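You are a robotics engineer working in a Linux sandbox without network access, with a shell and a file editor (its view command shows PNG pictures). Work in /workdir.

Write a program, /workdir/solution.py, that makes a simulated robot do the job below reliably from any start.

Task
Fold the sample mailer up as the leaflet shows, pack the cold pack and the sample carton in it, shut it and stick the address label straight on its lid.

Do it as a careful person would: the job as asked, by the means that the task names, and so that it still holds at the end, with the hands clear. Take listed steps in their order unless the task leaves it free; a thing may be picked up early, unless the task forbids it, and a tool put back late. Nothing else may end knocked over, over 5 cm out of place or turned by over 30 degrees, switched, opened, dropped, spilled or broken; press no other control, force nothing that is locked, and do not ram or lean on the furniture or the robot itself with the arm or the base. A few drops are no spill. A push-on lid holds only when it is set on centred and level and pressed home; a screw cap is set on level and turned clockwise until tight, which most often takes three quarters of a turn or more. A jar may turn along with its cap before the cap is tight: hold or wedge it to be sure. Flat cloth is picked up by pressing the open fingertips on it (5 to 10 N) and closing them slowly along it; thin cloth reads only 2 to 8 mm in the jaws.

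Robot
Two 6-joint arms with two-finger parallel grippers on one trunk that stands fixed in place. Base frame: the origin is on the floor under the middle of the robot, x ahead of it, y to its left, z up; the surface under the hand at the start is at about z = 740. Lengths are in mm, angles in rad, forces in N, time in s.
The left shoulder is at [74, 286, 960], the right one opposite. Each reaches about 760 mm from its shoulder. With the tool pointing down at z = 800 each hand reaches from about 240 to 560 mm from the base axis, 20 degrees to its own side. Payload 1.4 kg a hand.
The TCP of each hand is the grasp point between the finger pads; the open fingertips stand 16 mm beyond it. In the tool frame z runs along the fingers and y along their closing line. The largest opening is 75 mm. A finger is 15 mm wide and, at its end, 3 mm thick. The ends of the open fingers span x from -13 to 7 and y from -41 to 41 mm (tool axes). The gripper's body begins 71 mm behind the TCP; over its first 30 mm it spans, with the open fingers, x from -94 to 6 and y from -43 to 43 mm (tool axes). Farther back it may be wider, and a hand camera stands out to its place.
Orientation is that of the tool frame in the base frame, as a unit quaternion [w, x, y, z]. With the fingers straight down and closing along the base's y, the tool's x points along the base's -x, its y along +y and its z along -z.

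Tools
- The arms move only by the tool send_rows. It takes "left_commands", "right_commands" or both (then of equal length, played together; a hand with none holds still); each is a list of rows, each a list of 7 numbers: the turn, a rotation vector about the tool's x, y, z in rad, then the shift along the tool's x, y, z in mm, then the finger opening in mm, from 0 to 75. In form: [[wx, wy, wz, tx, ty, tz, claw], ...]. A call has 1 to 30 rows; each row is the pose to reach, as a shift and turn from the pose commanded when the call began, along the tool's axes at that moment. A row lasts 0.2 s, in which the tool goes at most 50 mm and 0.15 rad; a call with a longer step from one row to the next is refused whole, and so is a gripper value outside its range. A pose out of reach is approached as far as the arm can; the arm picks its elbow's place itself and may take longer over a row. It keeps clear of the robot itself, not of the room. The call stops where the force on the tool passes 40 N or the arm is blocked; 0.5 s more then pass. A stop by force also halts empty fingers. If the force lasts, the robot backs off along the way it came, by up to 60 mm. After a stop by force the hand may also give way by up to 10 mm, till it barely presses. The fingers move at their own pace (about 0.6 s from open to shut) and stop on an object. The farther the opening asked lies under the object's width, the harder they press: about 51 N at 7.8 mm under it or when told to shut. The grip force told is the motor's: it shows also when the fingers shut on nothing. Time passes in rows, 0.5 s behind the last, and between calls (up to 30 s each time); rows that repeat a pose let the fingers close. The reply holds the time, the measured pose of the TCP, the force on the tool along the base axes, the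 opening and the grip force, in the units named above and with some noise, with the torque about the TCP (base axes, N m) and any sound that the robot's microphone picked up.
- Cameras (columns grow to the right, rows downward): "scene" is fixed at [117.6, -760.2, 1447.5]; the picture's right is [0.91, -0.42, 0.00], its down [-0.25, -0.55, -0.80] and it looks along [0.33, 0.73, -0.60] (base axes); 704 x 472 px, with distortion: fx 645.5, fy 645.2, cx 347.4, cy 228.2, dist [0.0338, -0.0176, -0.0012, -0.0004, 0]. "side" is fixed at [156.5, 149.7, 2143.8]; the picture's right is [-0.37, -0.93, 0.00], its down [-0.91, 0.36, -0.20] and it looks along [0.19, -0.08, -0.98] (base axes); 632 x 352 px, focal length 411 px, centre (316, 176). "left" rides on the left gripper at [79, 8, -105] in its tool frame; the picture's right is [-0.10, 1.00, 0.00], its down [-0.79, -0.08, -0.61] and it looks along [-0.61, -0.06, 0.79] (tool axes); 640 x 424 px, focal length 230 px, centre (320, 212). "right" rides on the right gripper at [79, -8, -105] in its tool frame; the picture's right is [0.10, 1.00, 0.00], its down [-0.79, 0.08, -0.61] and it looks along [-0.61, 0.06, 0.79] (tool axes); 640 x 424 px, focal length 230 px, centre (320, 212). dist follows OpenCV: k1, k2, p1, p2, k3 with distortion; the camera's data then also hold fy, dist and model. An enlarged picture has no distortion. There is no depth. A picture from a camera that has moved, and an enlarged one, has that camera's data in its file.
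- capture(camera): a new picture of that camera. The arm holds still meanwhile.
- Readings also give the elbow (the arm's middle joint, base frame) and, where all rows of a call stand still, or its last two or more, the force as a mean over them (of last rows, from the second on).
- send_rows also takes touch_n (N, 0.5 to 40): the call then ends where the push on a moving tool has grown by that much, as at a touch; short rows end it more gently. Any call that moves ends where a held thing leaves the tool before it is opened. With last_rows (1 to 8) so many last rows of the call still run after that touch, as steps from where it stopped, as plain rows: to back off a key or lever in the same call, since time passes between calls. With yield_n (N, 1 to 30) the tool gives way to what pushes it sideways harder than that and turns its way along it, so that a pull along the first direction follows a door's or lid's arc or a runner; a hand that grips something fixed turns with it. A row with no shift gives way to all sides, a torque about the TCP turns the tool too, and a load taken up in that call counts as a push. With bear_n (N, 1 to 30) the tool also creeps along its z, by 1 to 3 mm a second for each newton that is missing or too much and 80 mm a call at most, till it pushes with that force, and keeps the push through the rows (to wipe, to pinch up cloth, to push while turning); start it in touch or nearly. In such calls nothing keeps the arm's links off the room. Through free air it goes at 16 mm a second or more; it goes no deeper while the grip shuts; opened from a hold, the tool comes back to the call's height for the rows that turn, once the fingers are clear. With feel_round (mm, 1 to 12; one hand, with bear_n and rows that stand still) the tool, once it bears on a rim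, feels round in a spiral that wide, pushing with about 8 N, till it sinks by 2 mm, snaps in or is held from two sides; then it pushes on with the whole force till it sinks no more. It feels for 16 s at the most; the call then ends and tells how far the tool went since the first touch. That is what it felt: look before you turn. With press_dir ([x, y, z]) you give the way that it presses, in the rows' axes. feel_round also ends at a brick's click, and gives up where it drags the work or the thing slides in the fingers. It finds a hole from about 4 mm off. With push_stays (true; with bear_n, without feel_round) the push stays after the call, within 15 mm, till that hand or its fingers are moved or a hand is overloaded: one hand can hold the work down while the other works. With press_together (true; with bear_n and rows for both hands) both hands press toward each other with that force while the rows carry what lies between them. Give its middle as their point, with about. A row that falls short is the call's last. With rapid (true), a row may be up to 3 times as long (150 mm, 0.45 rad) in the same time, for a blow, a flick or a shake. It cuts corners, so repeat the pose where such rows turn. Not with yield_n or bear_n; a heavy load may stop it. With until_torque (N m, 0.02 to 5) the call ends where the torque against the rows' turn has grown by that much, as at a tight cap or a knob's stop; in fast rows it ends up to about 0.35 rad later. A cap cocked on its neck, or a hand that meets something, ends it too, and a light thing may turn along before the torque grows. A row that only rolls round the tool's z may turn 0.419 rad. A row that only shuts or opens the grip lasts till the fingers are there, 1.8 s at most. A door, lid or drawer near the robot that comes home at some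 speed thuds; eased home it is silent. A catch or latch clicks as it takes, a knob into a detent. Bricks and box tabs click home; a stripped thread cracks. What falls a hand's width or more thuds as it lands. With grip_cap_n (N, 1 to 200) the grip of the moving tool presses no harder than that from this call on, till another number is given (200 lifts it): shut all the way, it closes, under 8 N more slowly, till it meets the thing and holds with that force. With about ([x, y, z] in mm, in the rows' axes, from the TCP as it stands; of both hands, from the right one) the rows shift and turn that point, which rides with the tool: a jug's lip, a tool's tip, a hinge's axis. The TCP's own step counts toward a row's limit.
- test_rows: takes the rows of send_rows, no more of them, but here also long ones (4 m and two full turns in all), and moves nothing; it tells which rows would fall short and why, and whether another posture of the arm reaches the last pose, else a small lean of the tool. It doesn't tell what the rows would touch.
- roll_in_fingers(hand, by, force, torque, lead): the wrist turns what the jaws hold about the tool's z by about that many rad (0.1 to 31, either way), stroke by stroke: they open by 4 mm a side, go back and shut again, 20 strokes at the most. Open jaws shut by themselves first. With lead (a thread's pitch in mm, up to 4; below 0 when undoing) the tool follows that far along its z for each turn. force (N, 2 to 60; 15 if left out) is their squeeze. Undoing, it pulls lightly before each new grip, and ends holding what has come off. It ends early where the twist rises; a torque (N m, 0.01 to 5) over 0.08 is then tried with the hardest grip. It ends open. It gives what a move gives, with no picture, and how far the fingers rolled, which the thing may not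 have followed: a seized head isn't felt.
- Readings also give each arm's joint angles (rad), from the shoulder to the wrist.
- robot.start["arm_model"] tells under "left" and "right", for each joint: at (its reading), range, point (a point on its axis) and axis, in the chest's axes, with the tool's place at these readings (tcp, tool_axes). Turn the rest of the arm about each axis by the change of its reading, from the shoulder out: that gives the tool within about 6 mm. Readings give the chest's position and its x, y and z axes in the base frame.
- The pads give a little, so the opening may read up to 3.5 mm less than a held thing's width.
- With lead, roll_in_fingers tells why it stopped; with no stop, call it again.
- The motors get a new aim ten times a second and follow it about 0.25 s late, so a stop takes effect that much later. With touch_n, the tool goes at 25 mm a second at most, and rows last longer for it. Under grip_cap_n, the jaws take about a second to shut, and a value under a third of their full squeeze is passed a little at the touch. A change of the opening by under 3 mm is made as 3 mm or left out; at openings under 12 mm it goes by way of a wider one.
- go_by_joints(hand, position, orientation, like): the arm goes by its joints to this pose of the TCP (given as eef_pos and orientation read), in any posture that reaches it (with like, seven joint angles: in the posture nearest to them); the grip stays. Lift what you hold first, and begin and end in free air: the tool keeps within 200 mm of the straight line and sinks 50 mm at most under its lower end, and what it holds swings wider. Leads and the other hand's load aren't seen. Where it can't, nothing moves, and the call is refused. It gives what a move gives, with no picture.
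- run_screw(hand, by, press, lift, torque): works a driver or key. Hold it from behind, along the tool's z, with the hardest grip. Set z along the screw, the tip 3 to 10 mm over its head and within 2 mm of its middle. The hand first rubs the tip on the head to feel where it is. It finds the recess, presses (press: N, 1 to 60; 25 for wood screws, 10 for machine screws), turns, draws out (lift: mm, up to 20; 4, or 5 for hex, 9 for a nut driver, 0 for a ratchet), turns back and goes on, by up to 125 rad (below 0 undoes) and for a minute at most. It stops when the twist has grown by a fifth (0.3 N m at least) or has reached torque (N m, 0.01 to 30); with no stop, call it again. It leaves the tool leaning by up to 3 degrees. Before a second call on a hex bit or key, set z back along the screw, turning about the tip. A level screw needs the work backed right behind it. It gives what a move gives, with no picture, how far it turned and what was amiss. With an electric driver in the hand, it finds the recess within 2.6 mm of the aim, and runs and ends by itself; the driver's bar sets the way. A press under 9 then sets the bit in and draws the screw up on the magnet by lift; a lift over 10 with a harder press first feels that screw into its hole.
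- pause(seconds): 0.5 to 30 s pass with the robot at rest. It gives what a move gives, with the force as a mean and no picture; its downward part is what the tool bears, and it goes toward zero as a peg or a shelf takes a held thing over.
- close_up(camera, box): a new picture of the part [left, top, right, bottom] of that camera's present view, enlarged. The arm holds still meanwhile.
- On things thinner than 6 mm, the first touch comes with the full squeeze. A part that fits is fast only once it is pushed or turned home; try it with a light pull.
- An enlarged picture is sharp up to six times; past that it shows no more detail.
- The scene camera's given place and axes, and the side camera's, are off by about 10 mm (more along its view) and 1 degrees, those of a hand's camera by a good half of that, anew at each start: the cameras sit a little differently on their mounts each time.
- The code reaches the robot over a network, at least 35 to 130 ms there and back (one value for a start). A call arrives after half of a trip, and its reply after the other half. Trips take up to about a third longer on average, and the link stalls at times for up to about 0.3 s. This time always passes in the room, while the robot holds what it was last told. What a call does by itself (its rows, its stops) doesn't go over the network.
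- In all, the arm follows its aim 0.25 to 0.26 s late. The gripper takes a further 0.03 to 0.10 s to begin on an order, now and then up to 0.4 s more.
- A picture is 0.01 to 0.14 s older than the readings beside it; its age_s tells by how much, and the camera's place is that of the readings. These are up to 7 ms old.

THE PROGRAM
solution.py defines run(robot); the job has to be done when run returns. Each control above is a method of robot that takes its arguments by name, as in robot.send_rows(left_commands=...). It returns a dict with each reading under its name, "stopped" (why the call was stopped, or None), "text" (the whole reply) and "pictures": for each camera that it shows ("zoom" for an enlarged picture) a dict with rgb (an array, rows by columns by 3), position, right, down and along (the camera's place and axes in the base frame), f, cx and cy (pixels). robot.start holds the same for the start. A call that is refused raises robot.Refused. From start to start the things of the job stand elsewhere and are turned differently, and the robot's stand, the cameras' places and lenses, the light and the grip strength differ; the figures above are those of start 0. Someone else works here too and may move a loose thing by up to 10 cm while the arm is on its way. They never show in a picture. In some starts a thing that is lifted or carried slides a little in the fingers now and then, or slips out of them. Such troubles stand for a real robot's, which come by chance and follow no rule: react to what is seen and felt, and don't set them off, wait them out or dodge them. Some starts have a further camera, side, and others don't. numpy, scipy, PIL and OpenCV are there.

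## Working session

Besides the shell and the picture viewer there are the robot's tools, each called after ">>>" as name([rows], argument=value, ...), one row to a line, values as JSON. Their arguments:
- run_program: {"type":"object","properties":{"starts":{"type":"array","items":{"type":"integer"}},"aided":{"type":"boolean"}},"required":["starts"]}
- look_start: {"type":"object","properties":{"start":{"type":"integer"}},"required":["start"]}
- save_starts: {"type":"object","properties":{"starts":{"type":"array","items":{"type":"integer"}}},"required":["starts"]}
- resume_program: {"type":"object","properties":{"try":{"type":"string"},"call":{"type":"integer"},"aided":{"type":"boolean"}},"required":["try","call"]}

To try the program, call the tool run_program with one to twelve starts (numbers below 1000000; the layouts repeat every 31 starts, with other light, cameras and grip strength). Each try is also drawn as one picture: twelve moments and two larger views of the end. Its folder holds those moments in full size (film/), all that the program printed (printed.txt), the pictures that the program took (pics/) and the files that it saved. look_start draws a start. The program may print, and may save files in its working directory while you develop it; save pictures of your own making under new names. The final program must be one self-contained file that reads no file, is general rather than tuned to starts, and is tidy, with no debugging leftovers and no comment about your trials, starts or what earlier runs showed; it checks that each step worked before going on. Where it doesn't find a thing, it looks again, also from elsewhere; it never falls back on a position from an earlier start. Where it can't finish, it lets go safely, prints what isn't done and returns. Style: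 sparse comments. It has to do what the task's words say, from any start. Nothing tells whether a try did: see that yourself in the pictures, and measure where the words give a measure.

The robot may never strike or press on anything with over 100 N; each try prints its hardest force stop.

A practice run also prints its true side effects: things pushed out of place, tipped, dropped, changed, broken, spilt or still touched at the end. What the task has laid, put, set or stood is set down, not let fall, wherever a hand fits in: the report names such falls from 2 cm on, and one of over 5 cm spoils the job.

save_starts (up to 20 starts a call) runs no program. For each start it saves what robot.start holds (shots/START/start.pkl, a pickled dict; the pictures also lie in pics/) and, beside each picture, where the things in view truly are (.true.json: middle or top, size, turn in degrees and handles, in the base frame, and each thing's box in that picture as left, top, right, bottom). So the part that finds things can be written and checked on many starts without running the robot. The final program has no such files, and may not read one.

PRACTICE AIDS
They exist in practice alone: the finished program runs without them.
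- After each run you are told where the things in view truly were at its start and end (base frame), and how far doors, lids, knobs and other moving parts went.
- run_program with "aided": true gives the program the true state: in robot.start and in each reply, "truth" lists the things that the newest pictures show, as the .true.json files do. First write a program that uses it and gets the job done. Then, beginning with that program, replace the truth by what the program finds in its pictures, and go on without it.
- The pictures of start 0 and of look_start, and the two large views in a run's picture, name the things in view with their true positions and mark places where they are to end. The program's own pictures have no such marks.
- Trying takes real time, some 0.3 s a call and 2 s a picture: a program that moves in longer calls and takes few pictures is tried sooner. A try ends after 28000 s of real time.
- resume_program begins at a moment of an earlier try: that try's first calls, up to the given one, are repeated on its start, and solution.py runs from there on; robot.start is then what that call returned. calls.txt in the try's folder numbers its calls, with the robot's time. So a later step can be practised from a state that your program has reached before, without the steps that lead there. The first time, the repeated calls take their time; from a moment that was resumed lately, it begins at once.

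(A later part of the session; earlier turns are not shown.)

```bash
cd /workdir; cat src/e_box.py src/g_bench.py dev/e19.py dev/e20.py dev/harness.py
```

```text
# ---------------------------------------------------------------- the mailer

def mirrored(points, s):
    return np.array([(s * x, y) for x, y in points], float)


def whole(half):
    return np.array(half + [(-x, y) for x, y in half[::-1]], float)


EAR = [(85, 62), (136, 62), (140.4, 65.8), (140.4, 103.5), (115.1, 117.4), (85, 119.4)]
WING = [(76.7, 123.5), (86, 125.3), (94, 128.7), (104, 135.7), (114.2, 146.2), (123.8, 159.3), (131.8, 172.4),
        (131.8, 210.2), (76.7, 230)]
INNER = [(158.1, -56), (220.1, -52.8), (220.1, 52.8), (158.1, 56)]

# Each panel: its parent, a point of its crease, the way from the crease into it, its outline. All as they lie flat.
PANELS = {
    "floor": (None, (0, 0), (1, 0), rectangle(-88.2, 88.2, -59, 59)),
    "front": ("floor", (0, -59), (0, -1), whole([(86.3, -59), (86.3, -121.3)] + HALF[4:0:-1])),
    "back": ("floor", (0, 59), (0, 1), rectangle(-86.3, 86.3, 59, 122.2)),
    "lid": ("back", (0, 122.2), (0, 1), rectangle(-78, 78, 122.2, 236.8)),
    "tuck": ("lid", (0, 236.8), (0, 1), whole([(73, 236.8)] + HALF[-5:])),
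}
for hand_name, sign in (("left", -1), ("right", 1)):
    PANELS.update({
        hand_name + " front ear": ("front", (85 * sign, 0), (sign, 0), mirrored(EAR, sign) * (1, -1)),
        hand_name + " back ear": ("back", (85 * sign, 0), (sign, 0), mirrored(EAR, sign)),
        hand_name + " outer": ("floor", (88.2 * sign, 0), (sign, 0), mirrored(rectangle(88.2, 151.4, -60.3, 60.3), sign)),
        hand_name + " top": (hand_name + " outer", (151.4 * sign, 0), (sign, 0), mirrored(rectangle(151.4, 158.1, -56, 56), sign)),
        hand_name + " inner": (hand_name + " top", (158.1 * sign, 0), (sign, 0), mirrored(INNER, sign)),
        hand_name + " wing": ("lid", (76.7 * sign, 0), (sign, 0), mirrored(WING, sign)),
    })


def frame(panel, angles):
    """Where a panel's flat coordinates go, in the mailer's frame, with the creases at these angles."""
    parent, (x, y), (dx, dy), _ = PANELS[panel]
    if parent is None:
        return np.eye(4)
    R, P = rot(np.radians(angles.get(panel, 0)) * vec(dy, -dx, 0)), vec(x, y, CARD / 2)
    return frame(parent, angles) @ pose(R, P - R @ P)


def spot(panel, angles, x, y, z=CARD / 2):
    return tf(frame(panel, angles), (x, y, z))


def tool(point, heading=90.0, tilt=0.0, roll=0.0):
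    """A tip pose in the mailer's frame, for the left hand.

    The fingers lean by tilt so that they point toward heading. With no roll the jaws close across that
    heading and the camera is underneath; roll turns the hand counterclockwise as seen from above.
    """
    return pose(rz(heading) @ ry(-tilt) @ rz(roll) @ DOWN, point)


def for_hand(hand, T):
    """The left hand's pose, or its mirror image for the right hand."""
    return T if hand == "left" else np.diag([-1.0, 1, 1, 1]) @ T @ np.diag([1.0, -1, 1, 1])


def hull(gap):
    """Points on the hand, in the tip frame."""
    points = [(x, s * (gap / 2 + thick), -d) for d in range(0, 88, 8) for s in (-1, 1) for thick in (0, 3 + 0.2 * d)
              for x in np.linspace(7, -13 - 0.75 * max(0, d - 25), 2 + d // 25)]
    points += [(x, y, z) for x in np.linspace(-94, 6, 5) for y in np.linspace(-52, 52, 5) for z in (-87, -117)]
    points += [(35 * np.cos(a) - 44, 35 * np.sin(a), z) for a in np.arange(8) * np.pi / 4 for z in range(-130, -231, -25)]
    points += [(x, 0, -125) for x in (20, 40)] + [(79 + x, y, z - 121) for x in (-16, 16) for y in (-20, 20) for z in (-16, 12)]
    return np.array(points, float)


# ---------------------------------------------------------------- working on the mailer

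UP = vec(0, 0, 1)
# N mm a degree that the creases take while they spring.
STIFF = {"front": 14, "back": 14, "lid": 12, "tuck": 11, "ear": 2, "outer": 8, "top": 8, "inner": 8, "wing": 8}
FINGER = np.array([(x, s * (3 + 0.2 * d), -d) for d in range(0, 50, 2) for s in (-1, 1) for x in (7, 0, -8 - 0.2 * d)], float)


def other(hand):
    return HANDS[hand == "left"]


def raised(T, height):
    return shift(0, 0, height) @ T


def backed(T, distance):
    return T @ shift(0, 0, -distance)


def against(panel, angles, x, y, *attitude):
    """The pose in which the shut fingers touch the panel's outer face at this place."""
    T = tool(spot(panel, angles, x, y, 0), *attitude)
    F = frame(panel, angles)
    points, outline = tf(inv(F) @ T, FINGER), PANELS[panel][3].astype(np.float32)
    depth = max([z for x, y, z in points if cv2.pointPolygonTest(outline, (x, y), False) >= 0], default=0)
    return shift(*(-depth * F[:3, 2])) @ T


class Bench:
    """Moves given in the mailer's frame for the left hand; the right hand makes their mirror image."""

    def __init__(self, rig, M):
        self.rig, self.M, self.angles = rig, M, {}

    def moment(self, panel, angle):
        return STIFF[panel.split()[-1]] * max(0, min(angle - self.angles.get(panel, 0), 0.443 * angle + 5))

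    def bent(self, panel, angle):
        """Notes the set that a crease keeps after being bent this far."""
        self.angles[panel] = max(self.angles.get(panel, 0), 0.557 * (angle - 9))

    def axes(self, hand):
        return self.M[:3, :3] * (SIDE[hand], 1, 1)

    def do(self, free=False, brace=None, **paths):
        return self.rig.follow(free, brace, **{hand: [
            (None if T is None else self.M @ for_hand(hand, T), step, self.axes(hand) @ force, claw, hold)
            for T, step, force, claw, hold in legs] for hand, legs in paths.items()})

    def tip(self, hand):
        return for_hand(hand, inv(self.M) @ self.rig.tip(hand))

    def goal(self, hand):
        return for_hand(hand, inv(self.M) @ self.rig.arms[hand].goal)

    def press(self, T, force=20):
        """Legs that set the shut fingers down at T and bear on it."""
        return [to(raised(T, 12), 20, claw=0), to(T, 4), to(force=-force / 2 * UP), to(force=-force * UP, hold=1)]

    def ease(self, hand):
        """Legs that take the push off."""
        return [to(force=self.axes(hand).T @ self.rig.arms[hand].force * 0.4), to()]

    def sweep(self, hand, stages, extra=(0, 0, 0), step=5, braced=True):
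        """Follows stages of (pose, panel axes, push in those axes), adding what the push falls short."""
        for stage in stages:
            self.do(brace=other(hand) if braced else None, **{hand: [to(T, step, R @ np.add(push, extra)) for T, R, push in stage]})
            _, R, push = stage[-1]
            short = R.T @ self.axes(hand).T @ self.rig.arms[hand].shortfall()
            trace(self, hand, R, np.add(push, extra))
            extra = np.clip(extra + 0.8 * short, (-2, -2, -0.6 * push[2]), (2, 2, 2 + 0.6 * push[2]))
        return extra
def lift_ear(b,hand,wall,end=36):
    ear='left %s ear'%wall;y=84*(1 if wall=='back' else -1)
    P=lambda k,out=0,up=0:raised(tool(spot(ear,{ear:k},-140.4-out,y,0),0,8,90),up)
    F=lambda k:6*frame(ear,{ear:k})[:3,0];D=-2.5*UP
    b.do(free=True,**{hand:[to(P(0,16,90),0,claw=0),to(P(0,16,15),20),to(P(0,16,-1),5),to(force=D)]})
    b.do(brace=other(hand),**{hand:[to(P(0,2,-1),4,D+(2.5,0,0)),to(force=D+(4.5,0,0)),to(force=F(0)+D/2,hold=1),to(force=F(0))]+[to(P(k,2),3,F(k)) for k in np.linspace(9,end,4)]})
    wh(b,hand,'walk '+ang(b.rig,*NAMES))
    b.do(brace=other(hand),**{hand:[to(P(end,8),8),to(P(end,22),10),to(P(end/2,28),20)]});print('  rest',ang(b.rig,*NAMES))
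def lever(b,hand,wall,end=42):
    ear='left %s ear'%wall;s=1 if wall=='back' else -1;y=92*s
    G=lambda k:frame(ear,{ear:30,wall:k})@tool((-99,y,CARD/2),-10 if s>0 else 0,90,90)
    n=G(0)[:3,1]*np.sign(G(0)[2,1]);wide=shift(*(12*n))@G(0)
    R=lambda k:frame(wall,{wall:k})[:3,:3]
    b.do(free=True,**{hand:[to(shift(-62,0,25)@wide,0,claw=34),to(shift(-58,0,0)@wide,10),to(wide,8)]});wh(b,hand,'in '+ang(b.rig,*NAMES));clear(b,{ear:30})
    b.do(**{hand:[to(G(0),4,claw=0,hold=3)]});wh(b,hand,'shut '+ang(b.rig,*NAMES))
    W=lambda k:(G(k),R(k),(0,0,0.6*b.moment(wall,k)/34))
    b.sweep(hand,[[W(end/3)],[W(2*end/3)],[W(end)],[W(end)]],step=3);clear(b,{ear:30,wall:end});pk(b,'lever',(-80,80*s,20),100)
    b.bent(wall,end);k=b.angles[wall]
    b.do(brace=other(hand),**{hand:[to(G(k),4),to(claw=24,hold=2),to(backed(G(k),50),10)]});print('  rest',ang(b.rig,*NAMES))
def run(robot):
    robot,(rig,sv)=restore(robot)
    b=Bench(rig,sv.blank());H=tool((-15,-10,CARD),50,48,-90)
    NAMES[:]=['BW','LBE','LID','LW']
    b.do(free=True,right=[to(raised(H,60),0,claw=0)]);b.do(right=b.press(H,26))
    lift_ear(b,'left','back')
    checkpoint('ear',robot,(rig,b))
    lever(b,'left','back')
    checkpoint('lever',robot,(rig,b))
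    A=lambda k:{'back':k};Rk=lambda k:frame('back',A(k))[:3,:3]
    def W(k,px,py,e,t=0):
        f=(b.moment('back',k)+35*np.cos(np.radians(k)))/(py-59)
        return (against('back' if py<122 else 'lid',A(k),px,py,5,90-e,90),Rk(k),(0,-t*f,f))
    k=b.angles['back']
    S=lambda px,z:tool((px,126,z),5,62,90)
    b.do(free=True,left=[to(S(-165,40),0,claw=0),to(S(-150,6),10),to(S(-115,6),8)])
    e=b.sweep('left',[[W(k+3,-85,126,27)],[W(k+10,-60,126,26)],[W(45,-55,126,25),W(55,-55,126,25,.1)],[W(68,-55,124,25,.2),W(80,-55,122,25,.3)],[W(92,-55,120,25,.4),W(104,-55,118,25,.4)],[W(114,-55,118,25,.4),W(122,-55,118,27,.4)]]);pk(b,'122');clear(b,A(122));wh(b,'right')
    checkpoint('122',robot,(rig,b))
def run(robot):
    robot,(rig,b)=restore(robot)
    H=tool((-52,-32,CARD),25,53,-60)
    NAMES[:]=['BW','LBE','LID','LW','RW']
    b.do(right=b.ease('right')+[to(raised(b.goal('right'),30),10)])
    rig.jump('right',b.M@for_hand('right',raised(H,50)))
    b.do(right=b.press(H,20))
    A=lambda k:{'back':k};Rk=lambda k:frame('back',A(k))[:3,:3]
    STIFF['back']=9
    def W(k,px,py,e,t=0,f=None):
        f=(b.moment('back',k)+35*np.cos(np.radians(k)))/(py-59) if f is None else f
        return (against('back' if py<122 else 'lid',A(k),px,py,5,90-e,90),Rk(k),(0,-t*f,f))
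    S=lambda px,z:tool((px,128,z),5,63,90)
    b.do(free=True,left=[to(S(-165,40),0,claw=0),to(S(-150,5),10),to(S(-115,5),8)])
    b.do(left=[to(S(-85,5),6,(1,0,.5)),to(S(-60,8),5,(1.5,0,1.5))]);wh(b,'left',ang(rig,*NAMES))
    e=b.sweep('left',[[W(35,-55,126,26)],[W(45,-55,126,25),W(55,-55,126,25,.1)],[W(68,-55,124,25,.2),W(80,-55,122,25,.3)],[W(92,-55,120,25,.3),W(104,-55,118,25,.3)],[W(114,-55,118,25,.3),W(122,-55,118,27,.3)],[W(132,-55,118,29,.35)]]);pk(b,'132');wh(b,'right')
    checkpoint('132',robot,(rig,b))
    b.do(right=[to(force=(0,0,-8)),to(),to(raised(H,8),8),to(tool((-130,-50,14),25,53,-60),25),to(tool((-200,-50,50),40,40,-60),25),to(tool((-220,-20,120),70,20,-40),30)]);pk(b,'gone')
    e=b.sweep('left',[[W(k,-55,116,el,t)] for k,el,t in((144,32,.3),(156,35,.2),(168,38,.1),(168,38,.1))],e,braced=False);pk(b,'168')
    b.bent('back',168)
    b.do(left=[to(T,10,R@F) for T,R,F in[W(k,-55,116,el,t) for k,el,t in((150,34,.25),(130,29,.35),(110,25,.3),(90,25,0))]]+[to(W(65,-55,116,25)[0],10),to(shift(-120,0,0)@W(65,-55,116,25)[0],20),to(shift(-140,0,80)@W(65,-55,116,25)[0],30,hold=2)]);pk(b,'free');print(ang(rig,*NAMES))
    checkpoint('bw',robot,(rig,b))

# ---- development harness
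import pickle,base64,zlib,time,sys
np.set_printoptions(precision=1,suppress=True,linewidth=200)
class Counted:
    def __init__(s,robot,n=0): s._r=robot;s.n=n;s.start=robot.start;s.Refused=robot.Refused;s.truth={};s.log=[];s.last=None
    def __getattr__(s,k):
        def f(**a):
            s.n+=1;r=getattr(s._r,k)(**a)
            if r.get('pictures'):
                s.last={t['name'].replace('sample mailer ',''):t for t in r.get('truth') or []};s.truth.update(s.last)
            x=[l for l in r['text'].split('\n') if not l.startswith(('left_','right_','chest','t:','left joints','right joints','stopped')) and 'f, cx and cy' not in l and l]
            if x and k in('send_rows','pause','go_by_joints'): print('  [%d]'%s.n,x)
            return r
        return f
class Pk(pickle.Pickler):
    def persistent_id(s,o):
        if isinstance(o,Counted): return 'robot'
        if isinstance(o,type) and o.__name__ in globals() and globals()[o.__name__] is o: return 'cls:'+o.__name__
def checkpoint(name,robot,state):
    with open(f'ck_{name}.pkl','wb') as f: Pk(f).dump((robot.n,state))
    print('CK',name,robot.n,'%.0fs'%(time.time()-T0))
def restore(robot):
    import io
    R=Counted(robot)
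    class U(pickle.Unpickler):
        def persistent_load(s,p): return R if p=='robot' else globals()[p[4:]]
    R.n,state=U(io.BytesIO(zlib.decompress(base64.b64decode(STATE)))).load()
    return R,state
T0=time.time()
SHORT={'front wall':'FW','back wall':'BW','left front ear':'LFE','right front ear':'RFE','left back ear':'LBE','right back ear':'RBE','left outer wall':'LO','left wall top':'LT','left inner wall':'LI','right outer wall':'RO','right wall top':'RT','right inner wall':'RI','lid':'LID','left lid wing':'LW','right lid wing':'RW','tuck flap':'TK'}
def tell(robot,tag=''):
    t=robot.last or {};m=t.get('sample mailer')
    print(tag,(m['centre'],m['yaw'],m['tilt']) if m else '',' '.join(f"{v}={t[k]['now']:.0f}" for k,v in SHORT.items() if k in t))
VIEWS=[]
def keep(view,tag):
    cv2.imwrite(f'v{len(VIEWS):02d}_{tag}.jpg',view.rgb[:,:,::-1],[1,95]);VIEWS.append(tag)
def peek(rig,X,tag,size=170,cam='scene'):
    v=rig.fixed[cam];u=v.project(X);r=size*v.focal[0]/np.linalg.norm(v.pose[:3,3]-X);h,w=v.rgb.shape[:2]
    z=rig.look(cam,[int(max(0,u[0]-r*w/h)),int(max(0,u[1]-r)),int(min(w,u[0]+r*w/h)),int(min(h,u[1]+r))]);keep(z,tag);tell(rig.robot,tag);return z
def where(rig,M,h,tag=''):
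    a=rig.arms[h];print(' ',tag,h,'goal',tf(inv(M),a.goal[:3,3]),'is',tf(inv(M),a.true()[:3,3]),'F',M[:3,:3].T@rig.reply[h+'_wrist_force'],'gap',a.gap)
def tipcam(rig,h,tag,r=40):
    c=View.pixels(type('V',(),dict(focal=vec(230.1,230.1),centre=vec(320,212),dist=None))(),tf(inv(rig.arms[h].mount),(0,0,0)))
    z=rig.look(h,[int(c[0]-1.5*r),int(c[1]-r),int(c[0]+1.5*r),int(c[1]+r)]);keep(z,tag);tell(rig.robot,tag);return z
def ang(rig,*names):
    rig.look('side');t=rig.robot.last;inv_={v:k for k,v in SHORT.items()}
    return ' '.join(f"{n}={t[inv_[n]]['now']:.0f}" if inv_[n] in t else n+'=?' for n in names)
def trueM(robot):
    m=robot.truth['sample mailer'];return flat(*m['centre'][:2],m['yaw'])
NAMES=[]
def trace(b,h,R,F):
    g,t=b.goal(h),b.tip(h)
    print('  at',g[:3,3].round(),'lag',(R.T@(g-t)[:3,3]).round(),'F',F,ang(b.rig,*NAMES) if NAMES else '')
def pk(b,tag,P=(0,0,50),size=150,cam='scene'): return peek(b.rig,tf(b.M,P),tag,size,cam)
def wh(b,h,tag=''): print(' ',tag,h,'goal',b.goal(h)[:3,3],'is',b.tip(h)[:3,3],'F',b.axes(h).T@b.rig.reply[h+'_wrist_force'],'gap',b.rig.arms[h].gap)
def clear(b,angles,skip=(),tag=''):
    if not globals().get('DRY'): return
    out=[]
    for h in HANDS:
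        H=hull(b.rig.arms[h].claw);P=tf(inv(b.M)@b.rig.arms[h].goal,H[H[:,2]<-28]);ds={}
        for p in PANELS:
            if p in skip: continue
            Q=tf(inv(frame(p,angles)),P);poly=PANELS[p][3].astype(np.float32)
            ds[p]=np.hypot([max(0,-cv2.pointPolygonTest(poly,(x,y),True)) for x,y,_ in Q],Q[:,2]-CARD/2).min()
        out+=[h[0]+': '+' '.join(f'{p}={ds[p]:.0f}' for p in sorted(ds,key=ds.get)[:2])]
    sys.stdout.write(f'clear {tag} {out}\n')
```

```bash
cd /workdir; cat src/c_vis.py src/d_cal.py src/f_room.py dev/e9.py dev/dry.py dev/opt.py dev/build.py
```

```text
# ---------------------------------------------------------------- pictures

class View:
    """A picture with its camera; a hand's camera stands where the arm's calibration puts it."""

    def __init__(self, picture, name, arm=None):
        self.name, self.rgb = name, picture["rgb"]
        self.focal = vec(picture["f"], picture.get("fy", picture["f"]))
        self.centre = vec(picture["cx"], picture["cy"]) - 0.5
        self.dist = picture.get("dist")
        U, _, V = np.linalg.svd(np.stack([picture[k] for k in ("right", "down", "along")], 1))
        self.pose = pose(U @ V, picture["position"])
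        if arm:
            self.q = inverse(name, self.pose @ inv(camera_mount(name)))
            self.sense, self.gap = arm.sense.copy(), arm.gap
            self.tip = arm.true(self.q)
            self.pose = self.tip @ arm.mount

    def pixels(self, X):
        """Pixels of points given in the camera's frame."""
        p = X[..., :2] / np.maximum(X[..., 2:], 1e-3)
        if self.dist is not None:
            k1, k2, p1, p2, k3 = self.dist
            x, y = p[..., 0], p[..., 1]
            r = np.minimum(x * x + y * y, 1.5)
            g = 1 + r * (k1 + r * (k2 + r * k3))
            p = np.stack([x * g + 2 * p1 * x * y + p2 * (r + 2 * x * x), y * g + p1 * (r + 2 * y * y) + 2 * p2 * x * y], -1)
        return p * self.focal + self.centre

    def project(self, X):
        return self.pixels(tf(inv(self.pose), X))

    def inside(self, uv, border=0):
        h, w = self.rgb.shape[:2]
        return (uv[..., 0] > border) & (uv[..., 0] < w - 1 - border) & (uv[..., 1] > border) & (uv[..., 1] < h - 1 - border)

    def card(self):
        r, g, b = np.moveaxis(cv2.GaussianBlur(self.rgb.astype(np.float32), (0, 0), 0.8), -1, 0)
        return ((r - b > 0.3 * r) & (r > 30) & (g > b) & (r > g)).astype(np.float32)


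def sample(image, uv):
    m = np.clip(uv, -1e4, 1e4).reshape(len(uv), -1, 2).astype(np.float32)
    return cv2.remap(image, m[..., 0], m[..., 1], cv2.INTER_LINEAR).reshape(uv.shape[:-1] + image.shape[2:])


def rectangle(x0, x1, y0, y1):
    return np.array([(x0, y0), (x0, y1), (x1, y1), (x1, y0)], float)


# The mailer's frame: origin under the middle of its floor, x to the right, y toward the lid.
HALF = [(0, -110.4), (4.2, -111.2), (7.8, -113.5), (10.2, -117.1), (11, -121.3), (86.3, -121.3), (86.3, -119.4),
        (115.1, -117.4), (140.4, -103.5), (140.4, -65.8), (138, -62), (141, -60.3), (152.8, -60.3), (152.8, -56),
        (220.1, -52.8), (220.1, -43), (222, -41), (222, -20), (220.1, -18.5), (220.1, 18.5), (222, 20), (222, 41),
        (220.1, 43), (220.1, 52.8), (152.8, 56), (152.8, 60.3), (141, 60.3), (138, 62), (140.4, 65.8),
        (140.4, 103.5), (115.1, 117.4), (86.3, 119.4), (86.3, 121.8), (82, 123.5), (86, 125.3), (94, 128.7),
        (104, 135.7), (114.2, 146.2), (123.8, 159.3), (131.8, 172.4), (131.8, 210.2), (78.4, 229.6), (78.3, 235.6),
        (73, 236.3), (73.1, 269), (71.5, 278.3), (66.8, 285.5), (59.3, 290.8), (51, 292.6)]
OUTLINE = np.array(HALF + [(-x, y) for x, y in HALF[:0:-1]])
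SLOTS = [rectangle(x, x + 4.8, y, y + 24.7) for x in (79.7, -84.5) for y in (18.5, -43.2)]


def edge_points(polygons, step=4.0, shortest=6.0):
    """Points along the polygons' sides, each with its side's direction."""
    points, directions = [], []
    for polygon in polygons:
        for a, b in zip(polygon, np.roll(polygon, -1, 0)):
            length = np.linalg.norm(b - a)
            if length >= shortest:
                n = max(1, int((length - 3) / step))
                for s in (np.arange(n) + 0.5) / n:
                    points.append(a + (b - a) * (1.5 + s * (length - 3)) / length)
                    directions.append((b - a) / length)
    return np.array(points), np.array(directions)


def table_grid(x0, x1, y0, y1, cell, z):
    x, y = np.meshgrid(np.arange(x0, x1, cell), np.arange(y0, y1, cell))
    return np.stack([x, y, np.full(x.shape, z)], -1)


def search_blank(views, near=None):
    """The flat blank's rough pose from the card's colour, and the share of it that was seen."""
    cell, half = 5.0, 64
    grid = table_grid(-150, 1100, -650, 750, cell, TABLE + CARD)
    seen = np.max([sample(v.card(), v.project(grid)) for v in views], 0)
    best = (-1, None)
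    for yaw in range(0, 360, 3) if near is None else yaw_of(near) + np.arange(-30, 31, 3):
        shape = np.zeros((2 * half + 1,) * 2, np.float32)
        cv2.fillPoly(shape, [np.round(OUTLINE @ rz(yaw)[:2, :2].T / cell + half).astype(np.int32)], 1)
        rim = cv2.dilate(shape, np.ones((9, 9), np.uint8)) - shape
        scores = cv2.matchTemplate(seen, (shape - rim) / shape.sum(), cv2.TM_CCORR)
        if near is not None:
            scores -= np.linalg.norm(grid[half:-half, half:-half, :2] - near[:2, 3], axis=-1) > 130
        _, score, _, (i, j) = cv2.minMaxLoc(scores)
        if score > best[0]:
            best = (score, flat(*grid[j + half, i + half, :2], yaw))
    return best[1], best[0]


def fit_blank(view, M, reaches=(30, 20, 12, 8, 5, 3, 3)):
    """Fits the flat blank's edges: its pose in the camera's frame, the fit's weight matrix, the edges matched."""
    P, D = edge_points([OUTLINE] + SLOTS)
    P, N, D = np.c_[P, np.full(len(P), CARD)], np.c_[D[:, 1], -D[:, 0], 0 * D[:, 0]], np.c_[D, 0 * D[:, 0]]
    rgb = view.rgb.astype(np.float32)
    red, tint = cv2.GaussianBlur(rgb[..., 0], (0, 0), 0.7), cv2.GaussianBlur(rgb[..., 0] - rgb[..., 2], (0, 0), 1)
    CM, rows = inv(view.pose) @ M, np.arange(len(P))
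    for reach in reaches:
        u = view.pixels(tf(CM, P))
        n = (view.pixels(tf(CM, P + D)) - u) @ [[0, -1], [1, 0]]
        n *= (np.sign(np.sum(n * (view.pixels(tf(CM, P + N)) - u), 1)) / (np.linalg.norm(n, axis=1) + 1e-9))[:, None]
        s = np.arange(-reach - 3, reach + 3.01, 0.5)
        a, c = (sample(image, u[:, None] + n[:, None] * s[:, None]) for image in (red, tint))
        drop = (a[:, 4:-8] - a[:, 8:-4]) * (c[:, :-12] > 0.22 * a[:, :-12])
        s = s[6:-6]
        k = np.argmax(drop * (1 - 0.3 * abs(s) / reach), 1)
        ok = view.inside(u, 4) & (drop[rows, k] > np.maximum(10, 0.2 * a[rows, k])) & (k > 0) & (k < len(s) - 1)
        if ok.sum() < 30:
            return CM, None, 0
        k = np.clip(k, 1, len(s) - 2)
        before, peak, after = drop[rows, k - 1], drop[rows, k], drop[rows, k + 1]
        found = u + n * (s[k] + 0.25 * np.clip((before - after) / np.minimum(before - 2 * peak + after, -1e-3), -2, 2))[:, None]
        for _ in range(5):
            def misses(v):
                return np.sum((view.pixels(tf(CM @ twist(v), P[ok])) - found[ok]) * n[ok], 1)
            r = misses(np.zeros(6))
            J = np.stack([(misses(e * 1e-4) - r) / 1e-4 for e in np.eye(6)], 1)
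            w = 1 / (1 + (6 * r / reach) ** 2) ** 2
            A = J.T @ (J * w[:, None])
            CM = CM @ twist(-np.linalg.solve(A + np.diag([100] * 3 + [1e-3] * 3) * reach, J.T @ (w * r)))
    return CM, A, int(np.sum(abs(r) < 0.8))


def find_blank(view, near):
    """The flat blank in a hand's picture: its pose in the camera's frame and that fit's weights, else None."""
    fits = [fit_blank(view, search_blank([view], near)[0]), fit_blank(view, near, (12, 8, 5, 3, 3))]
    CM, A, matched = max(fits, key=lambda fit: fit[2])
    return (CM, A) if matched >= 110 else None


def levelled(T):
    middle = tf(T, (0, 40, 0))
    return flat(*middle[:2], yaw_of(T)) @ shift(0, -40, 0)


def finger_ends(gap):
    return np.array([(5.5, s * (gap / 2 + 1.6), -0.8) for s in (-1, 1)])


def find_finger_ends(view, mount):
    """The pixels of the two open fingers' ends where they stand out against card, else None."""
    found, card = [], view.card()
    for u, v in np.round(view.pixels(tf(inv(mount), finger_ends(view.gap)))).astype(int):
        window = np.s_[v - 24:v + 24, u - 22:u + 22]
        red = cv2.resize(view.rgb[window][..., 0], None, fx=6, fy=6, interpolation=cv2.INTER_CUBIC)
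        bright = np.median(red[np.kron(card[window], np.ones((6, 6))) > 0]) if card[window].mean() > 0.55 else 0
        _, labels, stats, _ = cv2.connectedComponentsWithStats((red < (bright + np.percentile(red, 3)) / 2).astype(np.uint8))
        reaching = [k for k in range(1, len(stats)) if stats[k, 1] + stats[k, 3] == len(red) and stats[k, 3] > 40]
        if len(reaching) != 1 or stats[reaching[0], 1] < 18:
            return None
        top = stats[reaching[0], 1]
        if not 6 < np.sum(labels[top + 9] == reaching[0]) < 32:
            return None
        column = np.nonzero(labels[top + 6] == reaching[0])[0].mean()
        found.append(((column + 0.5) / 6 - 0.5 + u - 22, top / 6 - 0.5 + v - 24))
    return np.array(found)


# ---------------------------------------------------------------- calibration

def aimed(point, yaw=0.0, pitch=0.0, lean=0.0):
    """A tip pose: fingers down, leant outward by pitch and leftward by lean, then turned by yaw."""
    return pose(rz(yaw) @ ry(-pitch) @ rx(lean) @ DOWN, point)


def park(hand):
    return aimed((230, 470 * SIDE[hand], 940), 35 * SIDE[hand])


class Survey:
    """Calibrates both arms and their cameras on the flat blank, wherever it has lain."""

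    def __init__(self, rig):
        self.rig, self.places, self.sights = rig, [], []
        self.unknowns = {hand: np.zeros(18) for hand in HANDS}

    def moved(self, M):
        self.places.append(vec(M[0, 3], M[1, 3], yaw_of(M)))

    def blank(self):
        return flat(*self.places[-1])

    def add(self, view):
        found = find_blank(view, self.blank())
        if found is None:
            return False
        CM, A = found
        spread = 0.3 * np.linalg.inv(A) + np.diag([0.0012 ** 2] * 3 + [0.4 ** 2] * 3)
        ends = find_finger_ends(view, self.rig.arms[view.name].mount) if view.gap > 15 else None
        view.rgb = None
        self.sights.append((view, len(self.places) - 1, CM, np.linalg.cholesky(np.linalg.inv(spread)).T, ends))
        return True

    def apply(self, x):
        for k, hand in enumerate(HANDS):
            arm, u = self.rig.arms[hand], x[18 * k:18 * k + 18]
            self.unknowns[hand] = u
            arm.offsets, arm.mount = u[:6], camera_mount(hand) @ twist(u[6:12])
            arm.base = shift(*shoulder(hand)) @ twist(u[12:]) @ shift(*-shoulder(hand))
        self.places = list(x[36:].reshape(-1, 3))

    def solve(self):
        scale = np.tile([0.012, 0.012, 0.012, 0.025, 0.025, 0.025] + [0.008] * 3 + [4] * 3 + [0.005] * 3 + [4] * 3, 2)
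        bent = [FLEX * gravity(v.name, v.q) - LASH * v.sense for v, *_ in self.sights]

        def misses(x):
            self.apply(x)
            out = [x[:36] / scale]
            for (view, place, CM, weight, ends), give in zip(self.sights, bent):
                arm = self.rig.arms[view.name]
                camera = arm.base @ forward(view.name, view.q + arm.offsets + give) @ arm.mount
                E = inv(camera @ CM) @ flat(*self.places[place])
                out.append(weight @ np.r_[cv2.Rodrigues(E[:3, :3])[0].ravel(), E[:3, 3]])
                if ends is not None:
                    out.append((view.pixels(tf(inv(arm.mount), finger_ends(view.gap))) - ends).ravel() / 0.6)
            return np.concatenate(out)

        x = np.concatenate([self.unknowns[hand] for hand in HANDS] + self.places)
        fit = least_squares(misses, x, loss="soft_l1", f_scale=2, x_scale=np.r_[scale, np.ones(len(x) - 36)], max_nfev=15)
        self.apply(fit.x)
        for arm in self.rig.arms.values():
            arm.goal = arm.true(arm.aim)
        return np.sqrt(np.mean(fit.fun[36:] ** 2))

    def tour(self, hand, count):
        """Takes pictures of the blank from postures that differ as much as they can."""
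        rig, rng = self.rig, np.random.default_rng(len(self.sights))
        centre = tf(self.blank(), (0, 50, 0))
        poses = []
        for _ in range(1500):
            point = centre + vec(rng.uniform(-170, 70), rng.uniform(-150, 150), rng.uniform(70, 130))
            T = aimed(point, rng.uniform(-90, 90) - 35 * SIDE[hand], rng.uniform(-15, 50), rng.uniform(-35, 35))
            C = T @ camera_mount(hand)
            gaze = unit(C[:3, 2] - 0.25 * C[:3, 1])
            hit = C[:3, 3] + gaze * (TABLE - C[2, 3]) / gaze[2]
            corners = tf(T, [(-94, -60, -87), (-94, 60, -87), (95, 0, -125), (0, 0, 0)])
            if (gaze[2] < -0.65 and np.linalg.norm(hit - centre) < 90 and corners[:3, 2].min() > 850
                    and 190 < corners[:, 0].min() and corners[:, 0].max() < 580 and margin(hand, T) > 0.2
                    and corners[:, 1].min() > -170):
                poses.append(T)
        seen = [view.q for view, *_ in self.sights if view.name == hand] or [rig.arms[hand].q]
        for _ in range(count):
            poses.sort(key=lambda T: -min(np.linalg.norm(inverse(hand, T) - q) for q in seen))
            T = next((T for T in poses if min(margin(hand, P) for P in line(rig.arms[hand].goal, T, 40)) > 0.05), None)
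            if T is None:
                break
            rig.follow(free=True, **{hand: [to(T, 40, claw=60, hold=2)]})
            seen.append(rig.arms[hand].q)
            self.add(rig.look(hand))



# ---------------------------------------------------------------- the room

class Block:
    """An upright box on the table: its pose, its half sizes, its height."""

    def __init__(self, place, half, height):
        self.place, self.half, self.height = place, vec(*half), height

    def beside(self, P):
        """Level distances of points from it, negative inside."""
        d = abs((P[..., :2] - self.place[:2, 3]) @ self.place[:2, :2]) - self.half
        return np.linalg.norm(np.maximum(d, 0), axis=-1) + np.minimum(d.max(-1), 0)

    def distance(self, P):
        level, above = self.beside(P), P[..., 2] - TABLE - self.height
        return np.where(above > 0, np.hypot(np.maximum(level, 0), above), np.maximum(level, above))


class Room:
    """What the hands and the blank have to keep clear of."""

    def __init__(self):
        self.blocks = {}
        self.edge = vec(0, 0)

    def inland(self, P):
        return P[..., 0] - np.polyval(self.edge, P[..., 1])

    def clearance(self, T, gap=0, but=()):
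        P = tf(T, hull(gap))
        beam = np.hypot(np.maximum(P[:, 0] - 165, 0), np.maximum(abs(P[:, 2] - 835) - 25, 0)).min() - 8
        return min([beam] + [block.distance(P).min() for name, block in self.blocks.items() if name not in but])

    def ease(self, hand, poses, gap=0, but=()):
        """At least 1 where the joints and the hand have ample room in all these poses, under 0 where they have none."""
        joints = min(margin(hand, T) for T in poses)
        return (joints - 0.05) / 0.3 if joints < 0.05 else min((joints - 0.05) / 0.3, min(self.clearance(T, gap, but) for T in poses) / 25)


# ---------------------------------------------------------------- pushing the flat blank

CENTRE, SPREAD = vec(0, 58), 150.0
# Seats for a fingertip in the outline: the place, the open side, how far off it a push may point.
< truncated lines 307-317 >
...ts[..., 1],
                     states[..., 1:2] + s * points[..., 0] + c * points[..., 1]], -1)


def strokes():
    """Every push: its seat, the seat's open side, and the blank's path in its own frame."""
    seats, sides, paths = [], [], []
    for point, side, cone in SEATS:
        for off in np.linspace(-cone, cone, 3 + 2 * int(cone / 20)):
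            f, r = rz(side + 180 + off)[:2, 0], np.subtract(point, CENTRE)
            w = (r[0] * f[1] - r[1] * f[0]) / SPREAD ** 2 + 1e-7
            pole = CENTRE + vec(-f[1], f[0]) / w
            speed = abs(w) * np.linalg.norm(point - pole)
            for length in (10, 20, 35, 60, 100, 160, 240)[:7 if cone > 10 else 5]:
                a = np.linspace(0, 1, 7) * length * w / speed
                turned = carried(np.c_[0 * a, 0 * a, a], pole[None])[:, 0]
                seats.append(point), sides.append(rz(side)[:2, 0]), paths.append(np.c_[pole - turned, a])
    return np.array(seats, float), np.array(sides), np.array(paths)


def plan_strokes(room, M, goal, depth=5, width=30):
    """First strokes of the best ways found to push the blank from M to goal, the best one first."""
    seats, sides, paths = strokes()
    target = vec(*tf(goal, (*CENTRE, 0))[:2], np.radians(yaw_of(goal)))

    def crowding(states):
        rim = carried(states, RIM)
        total = np.maximum(0, 55 - room.inland(carried(states, CENTRE[None])[..., 0, :])) / 10
        for block in room.blocks.values():
            total = total + np.maximum(0, 14 - block.beside(rim).min(-1)) / (10 if block.height > 40 else 25)
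        return total

    def remainder(states):
        away = np.linalg.norm(carried(states, CENTRE[None])[..., 0, :] - target[:2], axis=-1)
        off = np.hypot(away, 150 * wrap(states[..., 2] - target[2], 2 * np.pi))
        return off / 60 + 1.5 * np.clip((off - 6) / 10, 0, 1)

    states, spent, first = vec(*M[:2, 3], np.radians(yaw_of(M)))[None], np.zeros(1), None
    best = np.full(len(paths), np.inf)
    for _ in range(depth):
        ways = np.concatenate([carried(states[:, None], paths[None, ..., :2]), (states[:, None, None, 2] + paths[..., 2])[..., None]], -1)
        tips = np.concatenate([carried(ways[:, :, 0], (seats + 24 * sides)[None, :, None]),
                               carried(ways[:, :, ::2], seats[None, :, None, None])[..., 0, :]], 2)
        reach = np.min([np.maximum(abs(np.linalg.norm(tips - shoulder(h)[:2], axis=-1) - 380).max(-1), 110) for h in HANDS], 0)
        fit = (reach < 190) & (room.inland(tips).min(-1) > 14) & (tips[..., 0].min(-1) > 228)
        for block in room.blocks.values():
            fit &= block.beside(tips).min(-1) > (50 if block.height > 40 else 24)
        node, stroke = np.nonzero(fit)
        ends = ways[node, stroke, -1]
        cost = spent[node] + 0.6 + (reach[node, stroke] - 110) / 200
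        kept = np.argsort(cost + remainder(ends))[:25 * width]
        node, stroke, ends, cost = node[kept], stroke[kept], ends[kept], cost[kept]
        cost += np.maximum(0, crowding(ways[node, stroke, 2::2]).max(-1) - 0.9 * crowding(states)[node])
        origin = stroke if first is None else first[node]
        np.minimum.at(best, origin, cost + remainder(ends))
        order = np.argsort(cost + remainder(ends))
        cells = np.round(ends[order] / (25, 25, 0.15))
        kept = order[np.sort(np.unique(cells, axis=0, return_index=True)[1])[:width]]
        states, spent, first = ends[kept], cost[kept], origin[kept]
    return [(seats[k], sides[k], paths[k]) for k in np.argsort(best)[:12] if np.isfinite(best[k])]


def reaching(hand, point, roll):
    """A tip pose at a point near the table, leaning outward as far as its distance asks."""
    d = point[:2] - shoulder(hand)[:2]
    return tool(point, np.degrees(np.arctan2(d[1], d[0])), np.clip((np.linalg.norm(d) - 370) / 5, 0, 42), roll)


def stroke_poses(room, M, seat, side, path):
    """The hand that suits a stroke best and its poses: above, down, seated, along. None if neither can."""
    points = [(*(seat + 24 * side), 70), (*(seat + 24 * side), -1)] + [(*p, -1) for p in carried(path, seat[None])[:, 0]]
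    options = []
    for hand in HANDS:
        for roll in range(-90, 91, 30):
            poses = [reaching(hand, p, roll) @ shift(3 * abs(roll) / 90, 0, 0) for p in tf(M, points)]
            if inverse(hand, poses[1]) is not None:
                options.append((min(room.ease(hand, poses), 1) - abs(roll) / 900 - np.linalg.norm(poses[4][:3, 3] - shoulder(hand)) / 2000, hand, poses))
    return max((o for o in options if o[0] > -0.15), key=lambda o: o[0], default=(0, None, None))[1:]


def overlook(room, hand, point, height=130):
    """A pose from which the hand's camera sees the point well."""
    d = point[:2] - shoulder(hand)[:2]
    options = []
    for pitch in range(0, 46, 9):
        for turn in (0, -25, 25, -50, 50):
            T = tool((0, 0, 0), np.degrees(np.arctan2(d[1], d[0])) + turn, pitch)
            C = T @ camera_mount(hand)
            gaze = C[:3, 2] - 0.25 * C[:3, 1]
            T[:3, 3] = point + vec(0, 0, height) - (C[:3, 3] - gaze * (height + C[2, 3]) / gaze[2]) * (1, 1, 0)
            options.append((min(room.ease(hand, [T], 60), 1) - pitch / 150 - abs(turn) / 200, T))
    return max(options, key=lambda o: o[0])[1]
def run(robot):
    robot,(rig,sv)=restore(robot);M=sv.blank()
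    room=Room();room.edge=vec(0,228);room.blocks['feeder']=Block(flat(534,-265,-54),(58,70),78);goal=flat(385,20,-90)
    last=None
    for k in range(6):
        if np.linalg.norm((M-goal)[:2,3])<10 and abs(wrap(yaw_of(M)+90))<3.5: break
        for st in plan_strokes(room,M,goal):
            h,P=stroke_poses(room,M,*st)
            if h: break
        if last and last!=h: rig.follow(free=True,**{last:[to(park(last),0)]})
        last=h;rig.follow(free=True,**{h:[to(P[0],0,claw=0),to(raised(P[1],14),20),to(P[1],5)]})
        legs=[to(force=(0,0,-3.5))]+[to(B,9,1.6*unit((B-A)[:3,3])-(0,0,3.5)) for A,B in zip(P[1:],P[2:])]
        E=M@flat(*st[2][-1,:2],np.degrees(st[2][-1,2]),0);back=shift(*(8*E[:3,:2]@st[1]))@P[-1]
        rig.follow(**{h:legs+[to(hold=0,force=legs[-1][2]),to(back,8),to(raised(back,60),20),to(overlook(room,h,tf(E,(0,30,0))),0,claw=60,hold=2)]})
        v=rig.look(h);M=levelled(v.pose@find_blank(v,E)[0]) if not globals().get('DRY') else E
        print(h,st[0],'want',E[:2,3],yaw_of(E),'got',M[:2,3],yaw_of(M));tell(robot)
    sv.moved(M)
    for h in(last,'right' if last=='left' else 'left'):
        sv.tour(h,2);rig.follow(free=True,**{h:[to(park(h),0,claw=0)]})
    print(sv.solve(),sv.places);N=sv.blank()
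    rig.follow(free=True,left=[to(N@tool((-200,60,130),30,10,60),0)],right=[to(N@for_hand('right',tool((-60,-35,110),25,45,-90)),0)])
    checkpoint('placed',robot,(rig,sv))
    x=X(rig,sv.blank());H=tool((-45,-35,CARD),25,45,-90)
    x.do(right=[to(raised(H,15),20),to(H,4),to(H,force=(0,0,-14),hold=1)]);x.w('right','hold')
    def walk(panel,px,py,heading,roll,end,push=7,h='left'):
        a=lambda k:{panel:k};d=rz(heading)[:,0]
        P=lambda k,out=0,up=0:tool(spot(panel,a(k),px-out*d[0],py-out*d[1],0)+vec(0,0,up),heading,5,roll)
        F=lambda k:push*frame(panel,a(k))[:3,:3]@d
        x.do(free=True,**{h:[to(P(0,14,90),0,claw=0),to(P(0,14,15),20),to(P(0,14,-1.5),5)]})
        x.do(**{h:[to(P(0,2,-1.5),4),to(P(0,2,-1.5),force=F(0)+vec(0,0,-1),hold=1)]+[to(P(k,2),3,F(k)) for k in range(10,end+1,10)]});x.w(h,'walk')
        x.do(**{h:[to(),to(P(end,20),10),to(P(end/2,25),20)]})
    walk('left back ear',-140.4,88,0,90,50);x.peek('ear')
    checkpoint('ear',robot,(rig,sv))
    S=lambda th,px,z,e:tool(spot('back',{'back':th},px,98,z),0,90-e,90)
    x.do(free=True,left=[to(S(0,-170,40,34),0),to(S(0,-160,0,34),8)])
    x.do(left=[to(S(0,-92,0,34),8),to(S(10,-90,0,33),3),to(S(20,-86,-2,30),3)]);x.w('left');x.peek('shovel',(-80,80,20),100)
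    x.do(left=[to(S(25,-68,-4,28),5)]+[to(S(k,-68,-3,25),6) for k in range(35,121,10)]);x.w('left');x.w('right');x.peek('bw115')
    x.do(right=[to(),to(raised(backed(H,20),10),10),to(tool((-170,-30,50),50,35,-70),25),to(tool((-220,-20,120),70,20,-40),30)])
    x.do(left=[to(S(k,-68,-3,e),6) for k,e in((125,26),(135,28),(145,30),(155,33),(165,36),(175,38))]+[to(force=(0,0,-3),hold=2)]);x.w('left');x.peek('bw175')
    x.do(left=[to(S(k,-68,-3,e),10) for k,e in((160,35),(140,30),(120,26),(100,25),(80,25),(60,25))]+[to(S(60,-170,-3,25),20),to(raised(S(60,-200,-3,25),80),30,hold=3)]);x.peek('free')
    checkpoint('bw',robot,(rig,sv))
"""Plays solution.py against a kinematic stand-in: reach, joint ends, table, beam, other hand (true and commanded poses)."""
import sys,os,pickle,numpy as np
os.makedirs('/workdir/tmp/dry',exist_ok=True);os.chdir('/workdir/tmp/dry')
G={'__name__':'sol'};exec(compile(open('/workdir/solution.py').read(),'solution.py','exec'),G);globals().update({k:v for k,v in G.items() if not k.startswith('__')})
st=pickle.load(open(f'/workdir/shots/{sys.argv[1] if len(sys.argv)>1 else 16}/start.pkl','rb'))
say=print
class Fake:
    Refused=RuntimeError;start=st;n=0
    def __getattr__(s,k):
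        def f(**a):
            r=dict(st);r['pictures']={k:st['pictures']['scene'] for k in('scene','side','zoom')}|{h:st['pictures'][h] for h in HANDS} if k in('capture','close_up') else {}
            r['text']='';return r
        return f
rows=[0];AIM={}
lead0=Arm.lead
def lead(s,T,f):
    c=lead0(s,T,f);AIM[c.tobytes()]=s.aim.copy();return c
BALL=np.array([v for v in np.vstack([np.eye(3),-np.eye(3),[(a,b,c) for a in(-1,1) for b in(-1,1) for c in(-1,1)]])]);BALL=BALL/np.linalg.norm(BALL,axis=1)[:,None]
def cloud(h,q,claw):
    H=hull(claw);pts=links(h,q)[1]
    return np.vstack([tf(forward(h,q),H[H[:,2]<-45])]+[p+38*BALL for p in(pts[3],pts[4],.7*pts[3]+.3*pts[2])])
def send(s,commands,**o):
    n=max(len(c) for c in commands.values());rows[0]+=n;worst={}
    for i in range(n):
        P={};C={}
        for h,arm in s.arms.items():
            if h in commands: arm.command,arm.claw=commands[h][min(i,len(commands[h])-1)];arm.gap=arm.claw;arm.q=AIM.get(arm.command.tobytes(),arm.command)
            P[h]=cloud(h,arm.q,arm.claw);C[h]=cloud(h,arm.command,arm.claw)
            if h in commands:
                beam=lambda P:np.hypot(np.maximum(P[:,0]-165,0),np.maximum(abs(P[:,2]-835)-25,0)).min()
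                for k,v,lim in(('margin',min(margin(h,forward(h,arm.q)),margin(h,forward(h,arm.command))+.05),.1),('table',P[h][:,2].min()-TABLE,-8),('beam',min(beam(P[h]),beam(C[h])),BEAM)):
                    if v<min(lim,worst.get(h[0]+k,(99,))[0]): worst[h[0]+k]=(round(v,2),i)
        for k,Q in(('hands',P),('cmdhands',C)):
            v=np.linalg.norm(Q['left'][::2,None]-Q['right'][None,::2],axis=2).min()
            if v<min(35,worst.get(k,(99,))[0]): worst[k]=(round(v),i)
    if worst:
        f=sys._getframe();L=[]
        while f: L+=[f'{f.f_code.co_name}:{f.f_lineno}'] if f.f_code.co_filename=='solution.py' and f.f_code.co_name not in('follow','do','sweep') else [];f=f.f_back
        say('WARN',L[:2],n,{k:(float(a),b) for k,(a,b) in worst.items()})
    return True
BEAM=float(os.environ.get('BEAM',15))
Arm.lead=lead;Arm.band=lambda s,q:np.zeros(6);Rig.send=send;Rig.settle=lambda *a,**k:None;Arm.learn=lambda *a:None
Survey.add=lambda *a:True;Survey.solve=lambda *a:0
for k in('peek','tell','tipcam','where','keep','checkpoint','print','trace','wh','pk'): G[k]=lambda *a,**k:None
G['ang']=lambda *a:'';G['DRY']=True
G['run'](Fake());say('dry run done; rows',rows[0])
import glob,itertools,numpy as np
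exec(''.join(open(f).read() for f in sorted(glob.glob('/workdir/src/?_*.py'))))
np.set_printoptions(precision=1,suppress=True,linewidth=200)
BALL=np.vstack([np.eye(3),-np.eye(3),[(a,b,c) for a in(-1,1) for b in(-1,1) for c in(-1,1)]]);BALL=BALL/np.linalg.norm(BALL,axis=1)[:,None]
PLACES=((380,0),(405,0),(380,80),(405,80))
def cloud(h,q,claw,depth=45):
    H=hull(claw);pts=links(h,q)[1]
    return np.vstack([tf(forward(h,q),H[H[:,2]<-depth])]+[p+38*BALL for p in(pts[3],pts[4],.7*pts[3]+.3*pts[2])])
def poly_dist(Q,poly):
    A=poly;B=np.roll(poly,-1,0);d=B-A;t=np.clip(((Q[:,None]-A)*d).sum(-1)/(d*d).sum(-1),0,1)
    dist=np.linalg.norm(Q[:,None]-A-t[...,None]*d,axis=-1).min(1)
    cr=((A[:,1]>Q[:,None,1])!=(B[:,1]>Q[:,None,1]))&(Q[:,None,0]<d[:,0]*(Q[:,None,1]-A[:,1])/(d[:,1]+1e-12)+A[:,0])
    return np.where(cr.sum(1)%2,0,dist)
def dense(gap):
    P=[(x,s*(gap/2+t),-d) for d in range(0,88,6) for s in(-1,1) for t in(0,3+.2*d) for x in np.linspace(7,-13-.75*max(0,d-25),2+d//12)]
    P+=[(x,y,z) for x in np.linspace(-94,6,11) for y in np.linspace(-48,48,9) for z in(-87,-102,-117) if z==-87 or abs(y)==48 or x in(-94,6)]
    H=hull(gap);return np.vstack([P,H[H[:,2]<-118],H[-8:]])
def panels(T,angles,gap=0,skip=(),depth=25):
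    H=dense(gap);P=tf(T,H[H[:,2]<-depth]);out={}
    for p in PANELS:
        F=frame(p,angles)
        if p in skip or abs(F[2,2]-1)<1e-6: continue
        Q=tf(inv(F),P);out[p]=np.hypot(poly_dist(Q[:,:2],PANELS[p][3]),Q[:,2]-CARD/2).min()
    return out
def rate(hand,T,force=(0,0,0),states=(),gap=0,others=(),skip=(),places=PLACES,depth=25):
    """T, force in left-hand coordinates; others: poses of the other hand in its left-hand coordinates"""
    W=for_hand(hand,T);F=np.array(force)*(SIDE[hand],1,1);r=dict(joint=9,beam=999,hands=999)
    for x,y in places:
        M=flat(x,y,-90);q=inverse(hand,M@W)
        if q is None: return -9,{}
        c=q+jacobian(hand,q)@(M[:3,:3]@F)/STIFFNESS
        r['joint']=min(r['joint'],margin(hand,M@W),margin(hand,forward(hand,c))+.05)
        if r['joint']<0: return -9,{}
        P=np.vstack([cloud(hand,q,gap),cloud(hand,c,gap)])
        r['beam']=min(r['beam'],np.hypot(np.maximum(P[:,0]-165,0),np.maximum(abs(P[:,2]-835)-25,0)).min())
    for O in others:
        o=other(hand);qo=inverse(o,M@for_hand(o,O))
        if qo is not None: r['hands']=min(r['hands'],np.linalg.norm(cloud(hand,q,gap,20)[::2,None]-cloud(o,qo,0,20)[None,::2],axis=2).min())
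    H=dense(gap);r['table']=tf(W,H[H[:,2]<-60])[:,2].min();r['panel']=999
    for a in states:
        d=panels(W,a,gap,skip,depth)
        if d and min(d.values())<r['panel']: r['panel']=min(d.values());r['which']=min(d,key=d.get)
    return min(r['joint']/.25,r['beam']/25,r['hands']/60,(r['table']+2)/14,r['panel']/18),{k:(v if isinstance(v,str) else round(float(v),2 if k=='joint' else 0)) for k,v in r.items()}
def scan(hand,make,grid,n=5,**k):
    res=[(*rate(hand,make(*g),**k),g) for g in itertools.product(*grid)]
    for s,r,g in sorted(res,key=lambda t:-t[0])[:n]: print('%.2f'%s,g,r)
import sys,glob,base64,zlib
# build.py experiment.py [checkpoint.pkl]
s=''.join(open(f).read() for f in sorted(glob.glob('/workdir/src/?_*.py')))
if len(sys.argv)>1:
    s+=open('/workdir/dev/harness.py').read()
    s+='STATE=%r\n'%(base64.b64encode(zlib.compress(open(sys.argv[2],'rb').read())).decode() if len(sys.argv)>2 else None)
    s+=open(sys.argv[1]).read()
compile(s,'solution.py','exec');open('/workdir/solution.py','w').write(s)
```

```bash
cd /workdir; ls runs | tail -12; ls runs/029_start16; ls shots/16 shots/16/pics; ls tmp | head -80
```

```text
018_start7
019_start16
020_start16
021_start16
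022_start16
023_start16
024_start16
025_start16
026_start16
027_start16
028_start16
029_start16
calls.txt
ck_132.pkl
ck_bw.pkl
film
film.png
pics
printed.txt
solution.py
v00_132.jpg
v01_gone.jpg
v02_168.jpg
v03_free.jpg
shots/16:
pics
start.pkl

shots/16/pics:
000_left.json
000_left.png
000_left.true.json
000_right.json
000_right.png
000_right.true.json
000_scene.json
000_scene.png
000_scene.true.json
000_side.json
000_side.png
000_side.true.json
a.png
b.png
c1.py
dry
e.py
o.py
sc0.png
sc1.png
```

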